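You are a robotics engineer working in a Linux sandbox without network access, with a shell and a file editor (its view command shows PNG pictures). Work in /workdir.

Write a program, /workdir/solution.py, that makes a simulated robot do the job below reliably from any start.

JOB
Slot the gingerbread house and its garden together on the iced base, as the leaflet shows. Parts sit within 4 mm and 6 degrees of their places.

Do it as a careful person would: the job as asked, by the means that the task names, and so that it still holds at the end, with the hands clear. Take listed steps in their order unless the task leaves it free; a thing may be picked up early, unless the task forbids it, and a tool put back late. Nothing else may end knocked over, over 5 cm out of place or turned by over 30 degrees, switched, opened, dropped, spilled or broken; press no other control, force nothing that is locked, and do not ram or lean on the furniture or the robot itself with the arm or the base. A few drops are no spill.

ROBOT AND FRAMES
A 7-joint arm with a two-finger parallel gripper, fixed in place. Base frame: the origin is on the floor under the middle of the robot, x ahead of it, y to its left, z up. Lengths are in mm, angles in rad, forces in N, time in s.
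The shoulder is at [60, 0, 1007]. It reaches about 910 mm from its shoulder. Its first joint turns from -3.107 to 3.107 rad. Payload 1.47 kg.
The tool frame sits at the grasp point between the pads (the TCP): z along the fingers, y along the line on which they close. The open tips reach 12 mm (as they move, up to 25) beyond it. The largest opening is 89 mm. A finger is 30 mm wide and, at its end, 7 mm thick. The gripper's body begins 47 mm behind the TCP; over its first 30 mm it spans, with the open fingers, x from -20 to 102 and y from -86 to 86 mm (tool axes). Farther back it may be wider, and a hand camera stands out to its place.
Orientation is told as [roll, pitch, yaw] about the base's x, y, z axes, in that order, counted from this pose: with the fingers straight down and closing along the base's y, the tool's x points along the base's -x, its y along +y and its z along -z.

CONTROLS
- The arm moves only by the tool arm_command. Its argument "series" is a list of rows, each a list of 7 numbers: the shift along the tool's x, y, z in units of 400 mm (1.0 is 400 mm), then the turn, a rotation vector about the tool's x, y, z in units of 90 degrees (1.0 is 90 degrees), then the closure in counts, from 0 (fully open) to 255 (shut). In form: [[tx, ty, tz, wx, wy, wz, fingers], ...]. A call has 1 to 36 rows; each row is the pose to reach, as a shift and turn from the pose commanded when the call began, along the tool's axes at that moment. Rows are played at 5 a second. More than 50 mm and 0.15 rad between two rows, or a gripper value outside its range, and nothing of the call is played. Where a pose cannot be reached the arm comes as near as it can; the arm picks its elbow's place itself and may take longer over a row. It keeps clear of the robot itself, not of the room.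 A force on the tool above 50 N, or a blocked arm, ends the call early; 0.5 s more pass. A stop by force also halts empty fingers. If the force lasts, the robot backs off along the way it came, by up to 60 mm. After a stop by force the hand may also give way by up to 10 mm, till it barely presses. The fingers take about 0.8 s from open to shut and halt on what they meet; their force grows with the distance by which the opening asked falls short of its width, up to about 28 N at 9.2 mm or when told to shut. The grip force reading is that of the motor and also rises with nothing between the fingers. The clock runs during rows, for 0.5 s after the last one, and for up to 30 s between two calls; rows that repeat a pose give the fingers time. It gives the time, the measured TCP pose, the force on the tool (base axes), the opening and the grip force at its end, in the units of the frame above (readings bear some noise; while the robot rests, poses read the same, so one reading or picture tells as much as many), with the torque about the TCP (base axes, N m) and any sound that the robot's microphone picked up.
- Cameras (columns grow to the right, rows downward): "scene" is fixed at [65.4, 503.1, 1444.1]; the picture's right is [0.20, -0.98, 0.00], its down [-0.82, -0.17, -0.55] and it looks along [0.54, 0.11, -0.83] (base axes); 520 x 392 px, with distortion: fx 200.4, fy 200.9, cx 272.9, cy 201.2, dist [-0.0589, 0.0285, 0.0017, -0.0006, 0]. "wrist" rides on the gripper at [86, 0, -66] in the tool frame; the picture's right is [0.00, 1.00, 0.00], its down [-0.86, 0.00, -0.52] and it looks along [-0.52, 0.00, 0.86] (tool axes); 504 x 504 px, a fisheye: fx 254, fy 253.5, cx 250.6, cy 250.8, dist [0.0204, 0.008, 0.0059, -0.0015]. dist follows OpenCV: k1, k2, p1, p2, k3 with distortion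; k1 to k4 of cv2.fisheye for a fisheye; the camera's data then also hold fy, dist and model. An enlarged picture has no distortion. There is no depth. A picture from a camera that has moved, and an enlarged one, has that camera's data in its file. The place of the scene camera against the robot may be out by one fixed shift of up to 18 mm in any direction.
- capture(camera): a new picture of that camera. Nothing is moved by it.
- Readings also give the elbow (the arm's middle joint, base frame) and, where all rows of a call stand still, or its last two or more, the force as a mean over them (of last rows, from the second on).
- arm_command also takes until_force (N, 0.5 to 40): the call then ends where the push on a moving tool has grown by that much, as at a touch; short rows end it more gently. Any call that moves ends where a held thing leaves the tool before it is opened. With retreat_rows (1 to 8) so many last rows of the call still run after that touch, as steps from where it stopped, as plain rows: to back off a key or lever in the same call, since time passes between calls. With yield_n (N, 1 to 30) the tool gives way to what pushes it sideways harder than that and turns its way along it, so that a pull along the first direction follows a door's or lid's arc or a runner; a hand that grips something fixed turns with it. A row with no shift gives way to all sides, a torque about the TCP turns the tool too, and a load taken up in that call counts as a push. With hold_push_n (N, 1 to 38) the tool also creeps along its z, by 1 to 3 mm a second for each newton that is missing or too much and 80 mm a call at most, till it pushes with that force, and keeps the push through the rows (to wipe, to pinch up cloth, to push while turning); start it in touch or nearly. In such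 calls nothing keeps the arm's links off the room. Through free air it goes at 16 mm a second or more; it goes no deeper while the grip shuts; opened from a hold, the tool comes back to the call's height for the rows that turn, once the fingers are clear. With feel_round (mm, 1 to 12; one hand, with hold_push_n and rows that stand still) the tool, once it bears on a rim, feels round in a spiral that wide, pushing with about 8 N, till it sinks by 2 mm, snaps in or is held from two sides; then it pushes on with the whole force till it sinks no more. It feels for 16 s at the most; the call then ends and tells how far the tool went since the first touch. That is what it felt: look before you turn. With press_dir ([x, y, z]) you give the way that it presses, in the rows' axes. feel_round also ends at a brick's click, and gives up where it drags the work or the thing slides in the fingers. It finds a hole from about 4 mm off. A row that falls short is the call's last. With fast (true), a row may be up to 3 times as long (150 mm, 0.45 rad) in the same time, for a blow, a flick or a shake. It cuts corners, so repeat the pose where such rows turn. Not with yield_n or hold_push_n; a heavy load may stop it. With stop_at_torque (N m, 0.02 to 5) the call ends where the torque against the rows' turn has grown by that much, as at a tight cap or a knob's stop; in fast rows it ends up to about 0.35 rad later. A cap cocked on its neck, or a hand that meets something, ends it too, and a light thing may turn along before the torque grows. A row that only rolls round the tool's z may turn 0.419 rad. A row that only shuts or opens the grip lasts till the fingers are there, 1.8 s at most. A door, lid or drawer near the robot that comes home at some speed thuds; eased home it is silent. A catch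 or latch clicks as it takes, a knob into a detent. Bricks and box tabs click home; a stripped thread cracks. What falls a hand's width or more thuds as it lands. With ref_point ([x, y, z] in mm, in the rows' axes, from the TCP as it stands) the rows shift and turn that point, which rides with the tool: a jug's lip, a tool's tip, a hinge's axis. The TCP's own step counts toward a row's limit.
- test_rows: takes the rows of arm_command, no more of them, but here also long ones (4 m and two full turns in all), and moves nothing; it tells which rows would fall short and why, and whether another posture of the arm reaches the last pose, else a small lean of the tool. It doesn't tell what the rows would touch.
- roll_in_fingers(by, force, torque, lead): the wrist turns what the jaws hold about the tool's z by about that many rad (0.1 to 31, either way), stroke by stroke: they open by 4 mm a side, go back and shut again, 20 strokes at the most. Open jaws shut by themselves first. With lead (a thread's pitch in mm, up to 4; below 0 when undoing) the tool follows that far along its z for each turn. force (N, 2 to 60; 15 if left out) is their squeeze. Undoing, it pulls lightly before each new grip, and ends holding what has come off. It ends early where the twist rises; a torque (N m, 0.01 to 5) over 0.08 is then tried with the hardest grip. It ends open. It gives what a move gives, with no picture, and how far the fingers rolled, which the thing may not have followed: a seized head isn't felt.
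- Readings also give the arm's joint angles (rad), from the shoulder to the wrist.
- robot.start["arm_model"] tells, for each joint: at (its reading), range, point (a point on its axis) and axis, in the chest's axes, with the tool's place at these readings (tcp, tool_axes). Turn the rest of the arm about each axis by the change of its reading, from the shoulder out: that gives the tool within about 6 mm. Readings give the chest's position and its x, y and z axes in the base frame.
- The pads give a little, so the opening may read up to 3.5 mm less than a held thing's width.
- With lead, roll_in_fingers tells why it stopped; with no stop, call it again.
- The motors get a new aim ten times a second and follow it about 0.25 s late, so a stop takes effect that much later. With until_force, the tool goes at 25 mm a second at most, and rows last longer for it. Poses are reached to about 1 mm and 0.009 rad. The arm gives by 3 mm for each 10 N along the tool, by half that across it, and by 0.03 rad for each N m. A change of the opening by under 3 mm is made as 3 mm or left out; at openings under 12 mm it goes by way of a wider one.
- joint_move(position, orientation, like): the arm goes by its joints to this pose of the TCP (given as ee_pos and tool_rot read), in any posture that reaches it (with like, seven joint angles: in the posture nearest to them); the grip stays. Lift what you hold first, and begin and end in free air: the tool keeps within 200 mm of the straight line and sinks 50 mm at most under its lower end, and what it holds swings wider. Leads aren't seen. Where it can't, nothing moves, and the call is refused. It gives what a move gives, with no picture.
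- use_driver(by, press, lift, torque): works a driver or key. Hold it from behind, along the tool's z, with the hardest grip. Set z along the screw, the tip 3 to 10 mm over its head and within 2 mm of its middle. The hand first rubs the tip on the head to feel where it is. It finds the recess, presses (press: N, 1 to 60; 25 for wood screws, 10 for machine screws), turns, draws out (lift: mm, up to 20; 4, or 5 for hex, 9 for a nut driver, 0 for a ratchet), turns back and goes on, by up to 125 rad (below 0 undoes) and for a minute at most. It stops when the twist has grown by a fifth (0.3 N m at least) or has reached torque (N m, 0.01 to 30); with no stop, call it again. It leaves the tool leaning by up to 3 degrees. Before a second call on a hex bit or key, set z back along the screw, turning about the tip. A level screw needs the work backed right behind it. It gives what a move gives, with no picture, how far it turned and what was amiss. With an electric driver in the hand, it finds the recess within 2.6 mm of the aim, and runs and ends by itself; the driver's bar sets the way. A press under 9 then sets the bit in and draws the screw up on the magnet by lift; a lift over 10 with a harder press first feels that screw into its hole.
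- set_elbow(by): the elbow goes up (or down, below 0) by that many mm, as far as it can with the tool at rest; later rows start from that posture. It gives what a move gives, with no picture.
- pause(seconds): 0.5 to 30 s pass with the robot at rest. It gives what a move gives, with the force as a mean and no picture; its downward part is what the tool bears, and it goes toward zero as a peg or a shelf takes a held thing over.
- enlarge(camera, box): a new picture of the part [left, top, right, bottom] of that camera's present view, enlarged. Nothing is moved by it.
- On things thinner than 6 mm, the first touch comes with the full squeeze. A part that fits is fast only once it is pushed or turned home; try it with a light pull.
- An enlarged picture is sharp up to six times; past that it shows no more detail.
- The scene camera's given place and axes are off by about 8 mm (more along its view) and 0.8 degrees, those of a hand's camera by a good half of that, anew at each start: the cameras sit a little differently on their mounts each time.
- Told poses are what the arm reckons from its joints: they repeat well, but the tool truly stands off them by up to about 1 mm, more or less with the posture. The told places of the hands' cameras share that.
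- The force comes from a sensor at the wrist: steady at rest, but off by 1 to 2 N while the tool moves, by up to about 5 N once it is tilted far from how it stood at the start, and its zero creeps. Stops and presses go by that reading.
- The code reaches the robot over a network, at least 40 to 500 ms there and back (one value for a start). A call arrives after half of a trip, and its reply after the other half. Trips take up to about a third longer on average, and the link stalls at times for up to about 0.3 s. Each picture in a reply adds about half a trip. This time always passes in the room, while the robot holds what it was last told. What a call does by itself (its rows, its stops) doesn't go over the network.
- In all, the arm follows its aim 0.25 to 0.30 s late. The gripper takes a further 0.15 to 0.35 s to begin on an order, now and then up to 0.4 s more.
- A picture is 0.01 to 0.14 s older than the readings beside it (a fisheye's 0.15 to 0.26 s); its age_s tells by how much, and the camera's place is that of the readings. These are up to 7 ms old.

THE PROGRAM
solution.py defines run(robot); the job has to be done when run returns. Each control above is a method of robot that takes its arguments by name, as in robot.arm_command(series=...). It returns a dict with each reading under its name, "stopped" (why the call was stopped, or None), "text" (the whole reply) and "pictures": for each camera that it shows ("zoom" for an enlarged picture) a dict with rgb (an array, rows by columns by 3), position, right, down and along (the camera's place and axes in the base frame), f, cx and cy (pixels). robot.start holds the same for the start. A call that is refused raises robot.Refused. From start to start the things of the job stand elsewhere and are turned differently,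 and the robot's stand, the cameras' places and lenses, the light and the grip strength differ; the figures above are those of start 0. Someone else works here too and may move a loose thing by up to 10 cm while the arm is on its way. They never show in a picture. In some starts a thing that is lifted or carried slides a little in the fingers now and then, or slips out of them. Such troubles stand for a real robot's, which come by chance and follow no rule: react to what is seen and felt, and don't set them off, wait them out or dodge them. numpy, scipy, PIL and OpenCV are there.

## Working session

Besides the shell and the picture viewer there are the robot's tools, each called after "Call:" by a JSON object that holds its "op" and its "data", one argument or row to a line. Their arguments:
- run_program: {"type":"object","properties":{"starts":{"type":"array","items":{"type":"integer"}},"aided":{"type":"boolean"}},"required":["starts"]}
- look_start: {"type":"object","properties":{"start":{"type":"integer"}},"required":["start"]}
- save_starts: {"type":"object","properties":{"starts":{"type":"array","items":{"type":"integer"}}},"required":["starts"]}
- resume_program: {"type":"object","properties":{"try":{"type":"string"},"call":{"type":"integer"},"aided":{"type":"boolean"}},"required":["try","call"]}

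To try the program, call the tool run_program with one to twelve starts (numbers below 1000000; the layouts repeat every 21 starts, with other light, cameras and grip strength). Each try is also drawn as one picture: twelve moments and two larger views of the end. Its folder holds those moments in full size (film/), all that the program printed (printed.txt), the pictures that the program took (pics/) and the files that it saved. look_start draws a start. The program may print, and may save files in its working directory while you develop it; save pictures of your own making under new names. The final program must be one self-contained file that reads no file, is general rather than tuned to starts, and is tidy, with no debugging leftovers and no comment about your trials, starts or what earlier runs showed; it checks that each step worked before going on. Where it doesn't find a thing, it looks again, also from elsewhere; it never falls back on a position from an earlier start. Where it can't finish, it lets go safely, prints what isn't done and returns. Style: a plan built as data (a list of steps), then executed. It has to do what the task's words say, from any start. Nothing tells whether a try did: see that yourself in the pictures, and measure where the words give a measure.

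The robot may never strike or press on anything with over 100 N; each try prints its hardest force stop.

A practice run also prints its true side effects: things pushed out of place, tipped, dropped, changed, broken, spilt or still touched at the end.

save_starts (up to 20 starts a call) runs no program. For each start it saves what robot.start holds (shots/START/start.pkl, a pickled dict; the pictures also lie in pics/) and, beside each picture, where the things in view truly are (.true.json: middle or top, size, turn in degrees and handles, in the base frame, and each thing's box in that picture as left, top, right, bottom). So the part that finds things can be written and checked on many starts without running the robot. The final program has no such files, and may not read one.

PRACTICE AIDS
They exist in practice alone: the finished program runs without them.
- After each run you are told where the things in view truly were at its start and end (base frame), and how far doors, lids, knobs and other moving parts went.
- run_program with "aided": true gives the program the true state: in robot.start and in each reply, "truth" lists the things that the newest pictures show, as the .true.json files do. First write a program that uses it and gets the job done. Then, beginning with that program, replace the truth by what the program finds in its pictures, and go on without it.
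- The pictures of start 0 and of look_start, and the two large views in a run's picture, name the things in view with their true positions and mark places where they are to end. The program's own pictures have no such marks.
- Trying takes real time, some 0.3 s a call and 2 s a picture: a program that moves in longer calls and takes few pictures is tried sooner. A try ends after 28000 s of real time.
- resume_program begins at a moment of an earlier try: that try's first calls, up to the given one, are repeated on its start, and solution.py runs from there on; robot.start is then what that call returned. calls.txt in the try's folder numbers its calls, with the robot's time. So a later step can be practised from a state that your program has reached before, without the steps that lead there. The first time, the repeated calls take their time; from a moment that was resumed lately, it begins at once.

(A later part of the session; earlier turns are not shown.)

View /workdir/v/a.png

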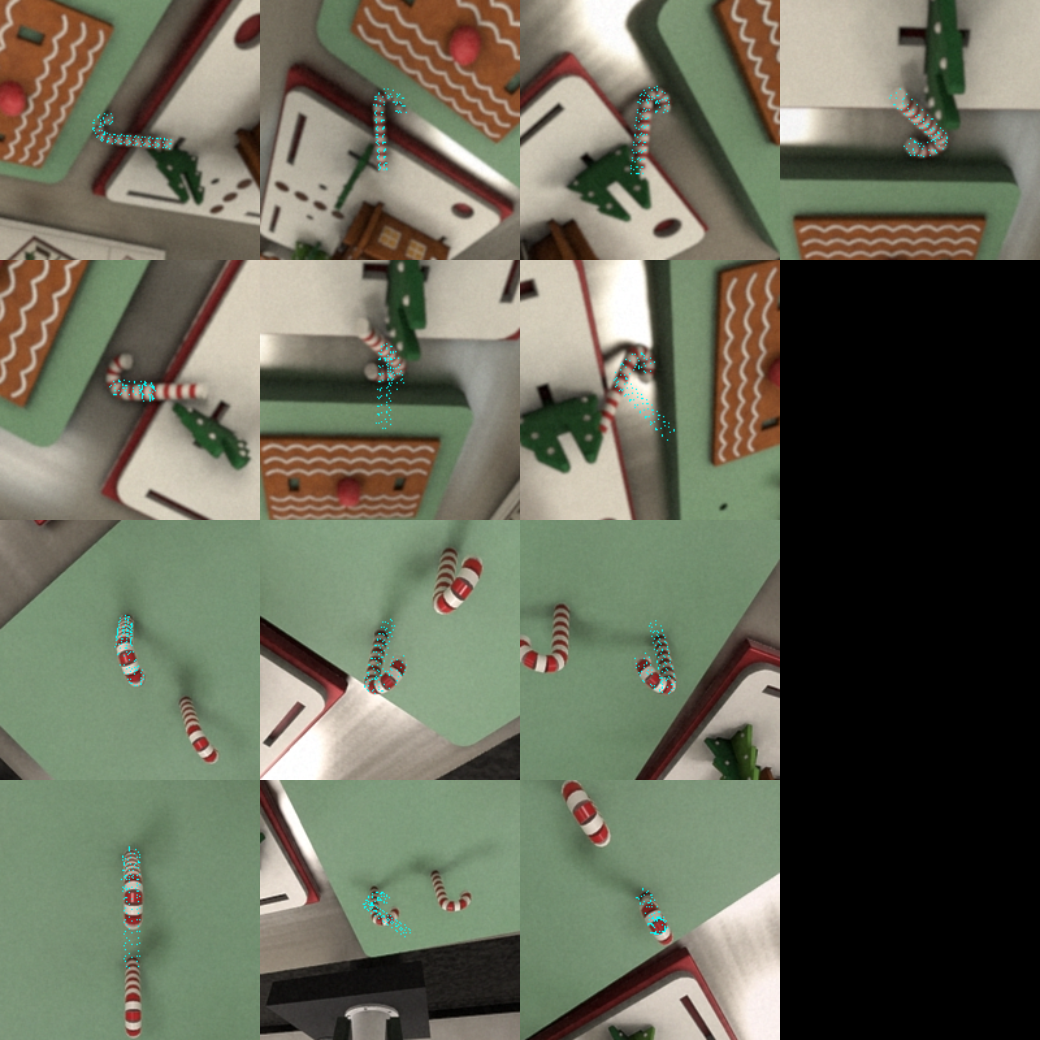

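```bash
cd /workdir && wc -l src/*.py && cat src/00_head.py src/10_solids.py src/20_shapes.py
```

```text
   115 src/00_head.py
   184 src/10_solids.py
   126 src/20_shapes.py
   122 src/30_views.py
   148 src/40_fit.py
   227 src/45_search.py
   220 src/50_arm.py
   207 src/60_plan.py
   275 src/65_grips.py
   530 src/70_scene.py
   177 src/75_insert.py
   282 src/80_build.py
  2613 total
"""Builds the gingerbread house and its garden on the iced base, in the leaflet's order.

Every thing is known by its shape. It is found by its colours, and its pose is then measured by
fitting its outline to the pictures. Lengths are in mm, angles in rad, poses are 4 x 4 matrices.
"""

from collections import namedtuple
from contextlib import suppress
from functools import lru_cache
from itertools import product

import cv2
import numpy as np
from scipy.ndimage import (gaussian_filter, gaussian_filter1d, grey_opening, maximum_filter, minimum_filter,
                           uniform_filter, uniform_filter1d)
from scipy.spatial.transform import Rotation
from scipy.special import expit

X, Y, Z = np.eye(3)
DEG = np.pi / 180


# ---------------------------------------------------------------------------------------------
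# Poses
# ---------------------------------------------------------------------------------------------

def unit(v):
    v = np.asarray(v, float)
    return v / (np.linalg.norm(v, axis=-1, keepdims=True) + 1e-12)


def pose(rotation=np.eye(3), position=(0, 0, 0)):
    T = np.eye(4)
    T[:3, :3], T[:3, 3] = rotation, position
    return T


def shift(x=0.0, y=0.0, z=0.0):
    return pose(position=(x, y, z))


def turn(axis, angle):
    return pose(Rotation.from_rotvec(np.multiply(axis, angle)).as_matrix())


def spot(x, y, z=0.0, yaw=0.0):
    return shift(x, y, z) @ turn(Z, yaw)


def inverse(T):
    return pose(T[:3, :3].T, -T[:3, :3].T @ T[:3, 3])


def twist(step):
    """The pose given by a shift and a rotation vector."""
    return pose(Rotation.from_rotvec(step[3:]).as_matrix(), step[:3])


def between(A, B):
    """The shift and the rotation vector from A to B, in A's axes."""
    T = inverse(A) @ B
    return np.r_[T[:3, 3], Rotation.from_matrix(T[:3, :3]).as_rotvec()]


def apart(A, B):
    """The distance and the angle between two poses."""
    step = between(A, B)
    return np.linalg.norm(step[:3]), np.linalg.norm(step[3:])


def carry(T, points):
    return np.asarray(points, float) @ T[:3, :3].T + T[:3, 3]


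def bearing(v):
    return np.arctan2(v[1], v[0])


def wrap(angle):
    return (angle + np.pi) % (2 * np.pi) - np.pi


def ramp(value, low, high):
    return np.clip((value - low) / (high - low), 0, 1)


class Frame:
    """A pose that rides on another one."""

    def __init__(self, local, parent=None):
        self.local, self.parent = local, parent

    @property
    def pose(self):
        return self.local if self.parent is None else self.parent.pose @ self.local

    @property
    def position(self):
        return self.pose[:3, 3]

    def put(self, T, parent=None):
        self.local, self.parent = (T if parent is None else inverse(parent.pose) @ T), parent

    def rides_on(self, frame):
        return self is frame or (self.parent is not None and self.parent.rides_on(frame))


class Body(Frame):
    """A thing of known shape."""

    def __init__(self, name, shape, local, parent=None):
        super().__init__(local, parent)
        self.name, self.shape = name, shape


# ---------------------------------------------------------------------------------------------
# Solids
# ---------------------------------------------------------------------------------------------

Edges = namedtuple("Edges", "points tangents left right colours")


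class Region:
    """The signed distance to a flat outline with holes."""

    def __init__(self, outline, holes=()):
        outline = np.array(outline, float)
        self.cell = max(0.2, np.ptp(outline, axis=0).max() / 700)
        self.low, self.high = outline.min(0) - 20, outline.max(0) + 20
        mask = np.zeros(np.ceil((self.high - self.low) / self.cell).astype(int)[::-1] + 1, np.uint8)
        for fill, loop in [(1, outline)] + [(0, hole) for hole in holes]:
            corners = np.round((np.array(loop) - self.low) / self.cell * 16).astype(np.int32)
            cv2.fillPoly(mask, [corners], fill, shift=4)
        outside, inside = (cv2.distanceTransform(m, cv2.DIST_L2, 0) for m in (1 - mask, mask))
        self.field = (outside - inside) * self.cell

    def distance(self, u, v):
        near_u, near_v = np.clip(u, self.low[0], self.high[0]), np.clip(v, self.low[1], self.high[1])
        column = ((near_u - self.low[0]) / self.cell + 0.5).astype(int)
        row = ((near_v - self.low[1]) / self.cell + 0.5).astype(int)
        return self.field[row, column] + np.hypot(u - near_u, v - near_v)


def loft_edges(rings, colours, spacing, caps=None):
    """Points along the edges of the skin over a stack of rings, with the normals on both sides."""
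    onward = np.roll(rings, -1, 1)
    faces = unit(np.cross(onward[:-1] - rings[1:], onward[1:] - rings[:-1]))
    if caps is None:
        caps = unit([-np.cross(rings[0], onward[0]).sum(0), np.cross(rings[-1], onward[-1]).sum(0)])
    bands = np.concatenate([np.broadcast_to(caps[0], faces[:1].shape), faces,
                            np.broadcast_to(caps[1], faces[:1].shape)])
    colours = np.broadcast_to(colours, len(rings))[:, None].repeat(rings.shape[1], 1)
    around, along = (rings, onward, bands[:-1], bands[1:]), (rings[:-1], rings[1:], np.roll(faces, 1, 1), faces)
    start, end, left, right = (np.r_[a.reshape(-1, 3), b.reshape(-1, 3)] for a, b in zip(around, along))
    colours = np.r_[colours.ravel(), colours[:-1].ravel()]
    counts = np.ceil(np.linalg.norm(end - start, axis=1) / spacing).astype(int)
    edge = np.repeat(np.arange(len(counts)), counts)
    share = (np.arange(len(edge)) - (np.cumsum(counts) - counts)[edge] + 0.5) / counts[edge]
    points = start[edge] + share[:, None] * (end - start)[edge]
    return Edges(points, unit(end - start)[edge], left[edge], right[edge], colours[edge])


def joined(edge_sets):
    return Edges(*(np.concatenate(field) for field in zip(*edge_sets)))


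def counterclockwise(loop):
    loop = np.array(loop, float)
    onward = np.roll(loop, -1, 0)
    return loop if (loop[:, 0] * onward[:, 1] - loop[:, 1] * onward[:, 0]).sum() > 0 else loop[::-1]


class Solid:
    """A piece of a shape: its edges, and the signed distance to it."""

    def __init__(self, colour, edges, field, frame, low, high):
        self.colour, self.field, self.frame, self.back = colour, field, frame, inverse(frame)
        self.low, self.high = np.array(low, float), np.array(high, float)
        self.corners = carry(frame, list(product(*zip(low, high))))
        self.edges = Edges(carry(frame, edges.points), *(v @ frame[:3, :3].T for v in edges[1:4]), edges.colours)

    def distance(self, points, cap):
        points = carry(self.back, points)
        near = ((points > self.low - cap) & (points < self.high + cap)).all(-1)
        distance = np.full(near.shape, float(cap))
        distance[near] = np.minimum(self.field(points[near]), cap)
        return distance

    def hit(self, origin, rays, margin):
        """How far each ray goes till it comes within the margin of the solid."""
        origin, rays = carry(self.back, origin), rays @ self.frame[:3, :3] + 1e-9
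        a, b = (self.low - margin - origin) / rays, (self.high + margin - origin) / rays
        enter, leave = np.maximum(np.minimum(a, b).max(1), 0), np.maximum(a, b).min(1)
        depth, through = np.full(len(rays), np.inf), np.flatnonzero(leave > enter)
        if len(through):
            steps = np.linspace(enter[through], leave[through], 40, axis=1)
            inside = self.field(origin + steps[..., None] * rays[through, None]) < margin
            depth[through] = np.where(inside, steps, np.inf).min(1)
        return depth


def prism(colour, outline, bottom, top, holes=(), frame=np.eye(4), spacing=1.5, rims_only=False):
    """An outline drawn out along z. With rims_only it is known by the rims of its top face alone."""
    region = Region(outline, holes)

    def field(p):
        across, along = region.distance(p[..., 0], p[..., 1]), np.maximum(bottom - p[..., 2], p[..., 2] - top)
        return np.hypot(np.maximum(across, 0), np.maximum(along, 0)) + np.minimum(np.maximum(across, along), 0)

    loops = [counterclockwise(outline)] + [counterclockwise(hole)[::-1] for hole in holes]
    rings = [np.array([np.c_[loop, np.full(len(loop), z)] for z in (bottom, top)]) for loop in loops]
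    edges = joined(loft_edges(ring, colour, spacing, (-Z, Z)) for ring in rings)
    if rims_only:
        edges = Edges(*(column[edges.right[:, 2] > 0.9] for column in edges))
        edges = edges._replace(left=0.01 * edges.left - Z)
    return Solid(colour, edges, field, frame, [*loops[0].min(0), bottom], [*loops[0].max(0), top])


def lathe(colour, profile, frame=np.eye(4), sides=24, spacing=2.0):
    """The solid swept by a profile of (radius, height), listed from the bottom up."""
    region = Region(mirrored(profile))
    rings = np.array([np.c_[circle(r, count=sides), np.full(sides, z)] for r, z in profile])
    return Solid(colour, loft_edges(rings, colour, spacing),
                 lambda p: region.distance(np.hypot(p[..., 0], p[..., 1]), p[..., 2]),
                 frame, rings.min((0, 1)), rings.max((0, 1)))


def circle(radius, x=0.0, y=0.0, count=24, first=0.0, last=None):
    angles = np.linspace(0, 2 * np.pi, count, endpoint=False) if last is None else np.linspace(first, last, count)
    return np.c_[x + radius * np.cos(angles), y + radius * np.sin(angles)]


def rectangle(length, width, x=0.0, y=0.0, corner=0.0):
    return np.concatenate([
        circle(corner, x + sx * (length / 2 - corner), y + sy * (width / 2 - corner),
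               5 if corner else 1, k * np.pi / 2, (k + 1) * np.pi / 2)
        for k, (sx, sy) in enumerate([(1, 1), (-1, 1), (-1, -1), (1, -1)])])


def mirrored(half):
    """The whole outline from its right half, listed from the bottom up."""
    half = np.array(half, float)
    return np.r_[half, half[half[:, 0] > 0][::-1] * (-1, 1)]


class Shape:
    """A union of solids.

    gloss: how much its edges count even where their colour is off
    clarity: the share of its outline that pictures bring out
    """

    def __init__(self, *solids, gloss=0.0, clarity=1.0):
        self.solids, self.gloss, self.clarity = solids, gloss, clarity
        self.low = np.min([solid.corners.min(0) for solid in solids], 0)
        self.high = np.max([solid.corners.max(0) for solid in solids], 0)
        self.centre, self.radius = (self.low + self.high) / 2, np.linalg.norm(self.high - self.low) / 2
        edges = joined(solid.edges for solid in solids)
        on_skin = np.abs(self.distance(edges.points)) < 0.7
        self.edges = Edges(*(field[on_skin] for field in edges))
        _, sparse = np.unique(np.round(self.edges.points / 3), axis=0, return_index=True)
        self.points = self.edges.points[sparse]

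    def distance(self, points, cap=3.0):
        """The signed distance of the points, told up to the cap."""
        near = ((points > self.low - cap) & (points < self.high + cap)).all(-1)
        distance = np.full(near.shape, float(cap))
        if near.any():
            distance[near] = np.min([solid.distance(points[near], cap) for solid in self.solids], 0)
        return distance


def carry_many(poses, points):
    return points @ poses[:, :3, :3].transpose(0, 2, 1) + poses[:, None, :3, 3]


def stood(shape, T):
    """The pose of a shape, turned as T, with its middle over the origin and its lowest point at z = 0."""
    points = carry(T, shape.edges.points)
    return shift(*-carry(T, shape.centre)[:2], -points[:, 2].min()) @ T


def clearance(shape, poses, bodies, cap):
    """The least distance from the bodies of a shape at each of the poses, told up to the cap."""
    poses = np.reshape(poses, (-1, 4, 4))
    least = np.full(len(poses), float(cap))
    for body in bodies:
        there = inverse(body.pose) @ poses
        back = np.linalg.inv(there)
        near = least > -1
        for one, other, placed in ((shape, body.shape, there), (body.shape, shape, back)):
            corners = carry_many(placed, np.array(list(product(*zip(one.low, one.high)))))
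            near &= ((corners.min(1) < other.high + cap) & (corners.max(1) > other.low - cap)).all(1)
        for one, other, placed in ((shape, body.shape, there), (body.shape, shape, back)):
            if near.any():
                least[near] = np.minimum(least[near], other.distance(carry_many(placed[near], one.points), cap).min(1))
    return least


# ---------------------------------------------------------------------------------------------
# The kit, and the hand
# ---------------------------------------------------------------------------------------------

BROWN, CHOCOLATE, DARK_GREEN, LIGHT_GREEN, RED, WHITE, MINT, ORANGE, PINK, INK, PLAIN = range(11)
BLACK = CHOCOLATE

THICK = 6.0
TAB = 13.0
PLAY = 1.2
BOARD = 20.0
DEPTH = 9.0
STOCK_DEPTH = 11.0
SLOPE = 40 * DEG
UPRIGHT = turn(X, np.pi / 2)
SIDEWAYS = pose(np.c_[Y, Z, X])


def plate(colour, half):
    """A flat part that stands on the origin, along x."""
    return Shape(prism(colour, mirrored(half), -THICK / 2, THICK / 2, frame=UPRIGHT))


def slot(length, x, y):
    return rectangle(length + 1.6, THICK + PLAY, x, y)


def slot_across(length, x, y):
    return rectangle(THICK + PLAY, length + 1.6, x, y)


def iced_base():
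    holes = [slot(30, 0, -12), circle(12.25, -112, 70), slot(120, 0, 0), slot(120, 0, 80)]
    for side in (-1, 1):
        holes += [slot_across(112, 45 * side, 40), slot(70, 78 * side, -94), circle(4.5, 34 * side, -58),
                  slot(30, 102 * side, -35), slot_across(30, 102 * side, -35)]
    return Shape(prism(WHITE, rectangle(268, 218, corner=15), -DEPTH, 0, holes, spacing=2, rims_only=True),
                 prism(PLAIN, rectangle(280, 230), -BOARD - 1, -DEPTH, spacing=5),
                 *(prism(BROWN, circle(8, 0, -32 - 21 * k), -0.5, 0.3) for k in range(4)))


def parts_rack():
    holes = [slot(30, 0, -235)] + [slot(length, side * x, y) for side in (-1, 1) for length, x, y in (
        (120, 66, 0), (112, 66, -60), (30, 34, -120), (30, 100, -120), (70, 66, -180))]
    outline = rectangle(272, 300, 0, -115, 12)
    return Shape(prism(WHITE, outline, -STOCK_DEPTH, 0, holes, spacing=3, rims_only=True),
                 prism(PLAIN, outline, -BOARD, -STOCK_DEPTH, spacing=8))


def chocolate_door():
    def arch(radius, foot):
        return np.r_[[(radius, foot)], circle(radius, 0, 34, 9, 0, np.pi), [(-radius, foot)]]

    icing = np.r_[arch(11.8, 11), arch(10.2, 11)[::-1]]
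    return Shape(prism(CHOCOLATE, arch(15, 0), -THICK / 2, THICK / 2, frame=UPRIGHT),
                 *(prism(WHITE, icing, y, y + 0.5, frame=UPRIGHT) for y in (-3.1, 2.6)), gloss=0.3, clarity=0.8)


def candy_cane():
    shaft = [(3.7, z) for z in np.linspace(0, 52, 14)]
    solids = [lathe(PLAIN, shaft[::13], sides=16)]
    solids += [lathe(RED, shaft[k:k + 2], sides=16, spacing=1.1) for k in range(1, 13, 2)]
    crook = np.r_[circle(9, 9, 52, 8, np.pi, 0), [(18, 48)]]
    for colour, start, end in zip([RED, WHITE] * 4, crook, crook[1:]):
        frame = shift(start[0], 0, start[1]) @ turn(Y, np.arctan2(*(end - start)))
        solids.append(lathe(colour, [(4, 0), (4, np.linalg.norm(end - start))], frame, 16, 1.1))
    return Shape(*solids, clarity=0.55)


def sugar_snowman():
    return Shape(
        lathe(WHITE, [(11.5, 0), (11.5, 10), (14, 12.5), (15, 16.5), (14.2, 21.5), (12, 26), (9.5, 29)]),
        lathe(RED, [(10.2, 29), (10.8, 30.5), (10.2, 32)]),
        lathe(WHITE, [(9, 32), (10.6, 35), (11, 38), (10.4, 41.5), (8.5, 45)]),
        lathe(CHOCOLATE, [(11.7, 45), (11.7, 47)]),
        lathe(CHOCOLATE, [(7, 47), (7, 57)]),
        lathe(ORANGE, [(1.3, 10), (1.3, 15)], shift(z=38) @ UPRIGHT, 12, 0.7), gloss=0.7)


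TREE = [(15, 0), (15, 12), (27, 12), (16.7, 31), (22.7, 31), (12.3, 49), (17.4, 49)]
WALL = plate(BROWN, [(56, 0), (56, 62), (45, 62), (43.6, 59), (43.6, 31), (36.4, 31), (36.4, 59), (35, 62)])
GABLE = plate(BROWN, [(40, 0), (41.4, 3), (41.4, 32), (48.6, 32), (48.6, 3), (50, 0), (60, 0), (60, 58), (40.2, 74.6),
                      (45.3, 80.6), (46, 83.9), (38.3, 90.3), (35, 89.2), (30.2, 83), (0, 108.3)])
FENCE = plate(BROWN, [(35, 0), (35, 29.6), (28, 36.4), (21, 29.5), (14, 36.4), (7, 29.5), (0, 36.4)])
DARK_TREE = plate(DARK_GREEN, TREE + [(6.7, 66), (5, 66), (3.6, 63), (3.6, 33)])
LIGHT_TREE = plate(LIGHT_GREEN, [(3.6, 34.6), (3.6, 3), (5, 0)] + TREE + [(0, 76)])
ROOF = Shape(prism(BROWN, rectangle(90, 124), 0, THICK, [rectangle(16, 8.4, 0, y) for y in (-40, 40)]),
             lathe(RED, [(9, 6), (9, 16), (7.5, 20.5), (4.5, 23), (0.5, 24)]))
CHIMNEY = Shape(prism(BROWN, mirrored([(0, 11.5), (14.8, 0), (14.8, 38)]), -13, 13, frame=UPRIGHT),
                prism(WHITE, rectangle(31.4, 27.2, corner=1.5), 38, 40))
DOOR = chocolate_door()
CANE = candy_cane()
SNOWMAN = sugar_snowman()
BASE = iced_base()
RACK = parts_rack()
TRAY = Shape(prism(MINT, rectangle(271, 300, 0, -68, 12), -BOARD, 0, [circle(4.5, x, -113) for x in (-95.7, -35.7)],
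                   spacing=3, rims_only=True))
LEANING = turn(X, 60 * DEG)
LEAFLET = Shape(prism(PLAIN, rectangle(430, 305, 0, 150), -4, 4, frame=LEANING, spacing=4),
                prism(PLAIN, rectangle(430, 150, 0, 75), 0, 3, spacing=8))
TABLE = Shape(prism(PLAIN, rectangle(3000, 3000), -40, 0, spacing=3000))


def fingertip(opening):
    return np.interp(opening, [22, 47, 70, 89], [25, 23.5, 19, 12])


@lru_cache(maxsize=None)
def hand(opening):
    """The gripper, the hand camera and the wrist, in the tool frame."""
    pad, tip = opening / 2, fingertip(opening)
    knuckle = np.interp(opening, [0, 22, 47, 89], [53, 62, 73, 86])
    solids = [prism(BLACK, mirrored([(22, -45), (26, -52), (38, -110), (38, -165)]), -54, 54, frame=UPRIGHT, spacing=3),
              prism(BLACK, rectangle(24, 30, -47), -125, -82, spacing=3),
              lathe(BLACK, [(46, -300), (46, -165)], spacing=6)]
    for side in (-1, 1):
        links = [(pad + 1, tip - 40), (pad + 16, tip - 38), (pad + 22, tip - 44), (knuckle - 6, tip - 62),
                 (knuckle, tip - 68), (knuckle, tip - 80), (pad + 1, tip - 80)]
        solids += [prism(BLACK, rectangle(30, 7, 0, side * (pad + 3.5)), tip - 40, tip, spacing=3),
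                   prism(BLACK, rectangle(20, 7, 0, side * (pad + 10.5)), tip - 45, tip - 8, spacing=3),
                   prism(BLACK, np.multiply(links, (side, 1)), -18, 18, frame=SIDEWAYS, spacing=3)]
    camera = prism(BLACK, [(30, -135), (30, -100), (74, -66), (100, -62), (111, -75), (111, -110)], -18, 18,
                   frame=UPRIGHT, spacing=3)
    return Shape(*solids), Shape(*solids, camera)
```

```bash
cd /workdir && cat src/30_views.py src/40_fit.py
```

```text
# ---------------------------------------------------------------------------------------------
# Pictures
# ---------------------------------------------------------------------------------------------

def likeness(colour, pixels):
    """How much white-balanced pixels, with white near 1, look like one of the kit's colours."""
    top, bottom = pixels.max(-1), pixels.min(-1)
    red, green, blue = np.moveaxis(pixels, -1, 0)
    hue = np.arctan2(np.sqrt(3) * (green - blue), 2 * red - green - blue) / DEG
    strength = (top - bottom) / (top + 0.05)

    def tinted(low, high, least, soft=5):
        return ramp(hue, low - soft, low) * ramp(-hue, -high - soft, -high) * ramp(strength, 0.6 * least, least)

    if colour == BROWN:
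        return tinted(13, 36, 0.33)
    if colour == ORANGE:
        return tinted(20, 45, 0.5)
    if colour == RED:
        return tinted(-14, 6, 0.4)
    if colour == PINK:
        return np.maximum(tinted(-14, 6, 0.4), tinted(-18, 26, 0.16, 8) * ramp(-strength, -0.55, -0.45))
    if colour == LIGHT_GREEN:
        return tinted(72, 108, 0.35, 8)
    if colour == DARK_GREEN:
        return tinted(120, 160, 0.45, 8)
    if colour == MINT:
        return tinted(115, 165, 0.13, 12) * ramp(-strength, -0.55, -0.42) * ramp(top, 0.2, 0.35)
    if colour == CHOCOLATE:
        return ramp(-top, -0.5, -0.35)
    return ramp(-strength, -0.2, -0.1) * ramp(top, 0.35, 0.55)


class Camera(Frame):
    """Where a camera sits, and the gains that take out its colour cast."""

    def __init__(self, local):
        super().__init__(local)
        self.gains = np.ones(3)


def told_pose(picture):
    axes = np.c_[picture["right"], picture["down"], picture["along"]]
    return pose(Rotation.from_matrix(axes).as_matrix(), picture["position"])


class View:
    """A picture, with the camera that took it, what carried that camera, and the hand as it was."""

    def __init__(self, picture, camera, carrier, hand_body):
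        self.picture, self.camera, self.carrier, self.hand = picture, camera, carrier, hand_body
        self.height, self.width = picture["rgb"].shape[:2]
        self.focus = np.array([picture["f"], picture.get("fy", picture["f"])])
        self.middle = np.array([picture["cx"], picture["cy"]])
        self.balance()

    def balance(self):
        pixels = self.picture["rgb"] * self.camera.gains
        self.pixels = (pixels / max(np.percentile(pixels.min(-1), 85), 110)).astype(np.float32)

    @property
    def pose(self):
        return self.carrier.pose @ self.camera.local

    def project(self, points):
        x, y, z = np.moveaxis(carry(inverse(self.pose), points), -1, 0)
        model, k = self.picture.get("model"), self.picture.get("dist")
        if model == "fisheye":
            radius = np.hypot(x, y) + 1e-9
            angle = np.arctan2(radius, z)
            bent = angle * np.polyval([k[3], k[2], k[1], k[0], 1], np.minimum(angle, 1.5) ** 2) / radius
            a, b = x * bent, y * bent
        else:
            a, b = x / np.maximum(z, 1e-3), y / np.maximum(z, 1e-3)
        if model == "radial":
            square = np.minimum(a * a + b * b, 9)
            bent = np.maximum(np.polyval([k[4], k[1], k[0], 1], square), 0.8)
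            a, b = (a * bent + 2 * k[2] * a * b + k[3] * (square + 2 * a * a),
                    b * bent + 2 * k[3] * a * b + k[2] * (square + 2 * b * b))
        return np.stack([a, b], -1) * self.focus + self.middle

    def shows(self, places, border=2.0):
        inside = ((places > border) & (places < np.array([self.width, self.height]) - 1 - border)).all(-1)
        if self.picture.get("model") == "fisheye":
            inside &= np.linalg.norm(places - self.middle, axis=-1) < 275
        return inside

    def sample(self, places, image=None):
        places = np.clip(places, -10, 1000).astype(np.float32)
        return cv2.remap(self.pixels if image is None else image, places[..., 0], places[..., 1],
                         cv2.INTER_LINEAR, borderMode=cv2.BORDER_REPLICATE)

    def cover(self, bodies, margin=0.0):
        """The pixels that the bodies may cover."""
        mask = np.zeros((self.height, self.width), np.uint8)
        eye = inverse(self.pose)
        for body in bodies:
            for solid in body.shape.solids:
                points = carry(body.pose, solid.edges.points)
                seen = carry(eye, points)
                points = points[unit(seen)[:, 2] > 0.15]
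                if len(points) > 2:
                    hull = cv2.convexHull(np.clip(self.project(points), -5000, 5000).astype(np.int32))
                    width = np.clip(2 * margin * self.focus[0] / np.linalg.norm(seen, axis=1).mean(), 1, 80)
                    cv2.fillConvexPoly(mask, hull, 1)
                    cv2.polylines(mask, [hull], True, 1, int(width))
        return mask

    def trace(self, points, bodies):
        """How far the rays to the points go, and the colour of what they meet."""
        origin = self.pose[:3, 3]
        rays = unit(points - origin)
        depth, colour = np.full(len(rays), np.inf), np.full(len(rays), -1)
        for body in list(bodies) + [self.hand]:
            T = body.pose
            for solid in body.shape.solids:
                hit = solid.hit(carry(inverse(T), origin), rays @ T[:3, :3], 1.5 if body is self.hand else 0)
                colour[hit < depth] = solid.colour
                depth = np.minimum(depth, hit)
        return depth, colour


# ---------------------------------------------------------------------------------------------
# Measuring poses by fitting outlines to pictures
# ---------------------------------------------------------------------------------------------

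def freedom(shifts, degrees):
    """How far a frame may be off, along and about its own axes."""
    return np.r_[np.broadcast_to(shifts, 3), np.broadcast_to(degrees, 3) * DEG] + 1e-6


class Outline:
    """The part of a body's outline that a view should show, and where the picture has it.

    A bright ground eats into an outline and a dark one adds to it: it has grown by that many mm.
    """

    def __init__(self, view, body, scenery, growth):
        self.view, self.body, self.growth = view, body, growth
        T, edges, eye = body.pose, body.shape.edges, view.pose[:3, 3]
        rays = unit(edges.points - carry(inverse(T), eye))
        left, right = (edges.left * rays).sum(1), (edges.right * rays).sum(1)
        across = np.cross(edges.tangents, rays)
        keep = (left * right < 0) & (np.linalg.norm(across, axis=1) > 0.25) & (edges.colours != PLAIN)
        keep &= view.shows(view.project(carry(T, edges.points)), 6)
        outward = unit(across * np.sign((across * (edges.left + edges.right)).sum(1))[:, None])[keep]
        points, colours = edges.points[keep], edges.colours[keep]
        distance = np.linalg.norm(carry(T, points) - eye, axis=1)
        depth, behind = view.trace(carry(T, points + 0.8 * outward), scenery)
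        clear = (depth > distance - 1) & ((behind != colours) | (colours == WHITE))
        depth, behind = view.trace(carry(T, points - 1.5 * outward), [b for b in scenery if b is not body])
        clear &= (depth > distance - 1) & ((behind != colours) | (colours == WHITE))
        self.points, self.outward, self.colours = points[clear], outward[clear], colours[clear]
        self.tangents = edges.tangents[keep][clear]
        self.places = self.normals = self.scales = self.weights = None

    def search(self, reach):
        """Looks for each edge point in the picture, up to reach mm to either side."""
        view, T, points = self.view, self.body.pose, self.points + self.growth * self.outward
        places = view.project(carry(T, points))
        along = unit(view.project(carry(T, points + 0.1 * self.tangents)) - places)
        normals = along[:, ::-1] * (1, -1)
        scales = ((view.project(carry(T, points + 0.1 * self.outward)) - places) * normals).sum(1) / 0.1
        normals, scales = normals * np.sign(scales)[:, None], np.abs(scales)
        span = np.clip(reach * scales, 1.5, 70)
        offsets = np.arange(-np.ceil(span.max()) - 6, np.ceil(span.max()) + 6.1, 0.5)
        line = places[:, None] + offsets[:, None] * normals[:, None]
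        profile = sum(view.sample(line + k * along[:, None]) for k in (-1, 0, 1)) / 3
        slope = np.linalg.norm(gaussian_filter1d(profile, 1.6, axis=1, order=1), axis=2)
        like = np.zeros(slope.shape)
        for colour in np.unique(self.colours):
            like[self.colours == colour] = likeness(colour, profile[self.colours == colour])
        brightness = profile.min(2)
        inner = np.where((offsets < 0) & (offsets > -span[:, None] - 6), brightness, 0).max(1, keepdims=True)
        like *= np.where(self.colours[:, None] == WHITE, ramp(brightness / (inner + 0.01), 0.65, 0.85), 1)
        like = uniform_filter1d(like, 4, axis=1)
        peak = (slope >= np.roll(slope, 1, 1)) & (slope > np.roll(slope, -1, 1))
        border = np.maximum(np.roll(like, 5, 1) * (1 - np.roll(like, -6, 1)), self.body.shape.gloss)
        score = peak * ramp(slope, 0.008, 0.05) * border
        score *= (np.abs(offsets) <= span[:, None]) * view.shows(line, 3)
        best = np.argmax(score * (1 - 0.6 * (offsets / span[:, None]) ** 2), 1).clip(1, len(offsets) - 2)
        rows = np.arange(len(best))
        before, at, after = (slope[rows, best + k] for k in (-1, 0, 1))
        found = offsets[best] + 0.25 * np.clip((before - after) / (before - 2 * at + after - 1e-9), -1, 1)
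        self.places, self.normals, self.scales = places + found[:, None] * normals, normals, scales + 1e-6
        self.weights = ramp(score[rows, best], 0.08, 0.5)

    def misses(self):
        """By how many pixels each edge point misses, and how that changes as the point shifts."""
        points = carry(self.body.pose, self.points + self.growth * self.outward)
        places = self.view.project(points + np.r_[np.zeros((1, 3)), 0.01 * np.eye(3)][:, None])
        offsets = ((places - self.places) * self.normals).sum(2)
        return points, offsets[0], (offsets[1:] - offsets[0]).T / 0.01

    def matched(self):
        return self.weights * (np.abs(self.misses()[1]) < 0.6 + 0.45 * self.scales)


class Fit:
    """Moves the free frames till the bodies' outlines lie on the edges in the views.

    An edge has no say in a shift that hardly moves it, such as a shift along a plate seen edge on.
    """

    FAINT, GROWTH = 0.12, 0.15

    def __init__(self, views, bodies, free, scenery, reach, priors=None):
        self.free, self.before = free, {frame: frame.local for frame in free}
        self.priors = self.before | (priors or {})
        self.outlines, self.information = [], None
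        reaches = [reach * 0.55 ** k for k in range(8) if reach * 0.55 ** k > 0.8] + [0.7, 0.7]
        for k, reach in enumerate(reaches):
            if k % 2 == 0:
                growths = {(outline.view, outline.body): outline.growth for outline in self.outlines}
                outlines = [Outline(*pair, scenery, growths.get(pair, 0)) for pair in product(views, bodies)]
                self.outlines = [outline for outline in outlines if len(outline.points) > 3]
            for outline in self.outlines:
                outline.search(reach)
            for tolerance in (0.6, 0.3, 0.2, 0.15):
                self.improve(reach * tolerance)

    def improve(self, tolerance):
        frames, growths = list(self.free), [outline.growth for outline in self.outlines]
        stiffness = np.concatenate([self.free[frame] for frame in frames] + [[self.GROWTH] * len(growths)]) ** -2
        information = np.diag(stiffness)
        pull = stiffness * np.concatenate([between(self.priors[frame], frame.local) for frame in frames] + [growths])
        for outline, which in zip(self.outlines, np.eye(len(growths))):
            points, misses, slopes = outline.misses()
            rates = np.zeros((len(points), len(frames), 6))
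            for k, frame in enumerate(frames):
                view = outline.view
                sign = outline.body.rides_on(frame) - (view.carrier.rides_on(frame) or frame is view.camera)
                if sign:
                    T = view.pose if frame is view.camera else frame.pose
                    own = slopes @ T[:3, :3]
                    own *= np.abs(unit(own)) > self.FAINT
                    rates[:, k] = sign * np.c_[own, np.cross(carry(inverse(T), points), own)]
            rates = np.c_[rates.reshape(len(points), -1), np.outer(outline.scales, which)]
            weights = outline.weights / (1 + (misses / (0.3 + tolerance * outline.scales)) ** 2) ** 2
            weights = weights / (0.7 + 0.2 * outline.scales) ** 2
            information += rates.T @ (weights[:, None] * rates)
            pull += rates.T @ (weights * misses)
        steps, grown = np.split(np.linalg.solve(information, -pull), [6 * len(frames)])
        for frame, step in zip(frames, steps.reshape(-1, 6)):
            frame.local = frame.local @ twist(step)
        for outline, step in zip(self.outlines, grown):
            outline.growth = np.clip(outline.growth + step, -0.7, 0.4)
        self.information = information

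    def undo(self, frames=None):
        for frame in self.free if frames is None else frames:
            frame.local = self.before[frame]

    def support(self, body, view=None):
        """How many of the body's edge points were found in their place, and what share that is."""
        matches = [outline.matched() for outline in self.outlines
                   if outline.body is body and view in (None, outline.view)]
        matches = np.concatenate(matches + [[0]])
        return matches.sum(), matches.mean() / body.shape.clarity

    def finds(self, body):
        found, share = self.support(body)
        return found >= 15 and share >= 0.4

    def spread(self, frame):
        """How far off the frame may still be."""
        k = 6 * list(self.free).index(frame)
        return np.sqrt(np.diag(np.linalg.inv(self.information))[k:k + 6])
```

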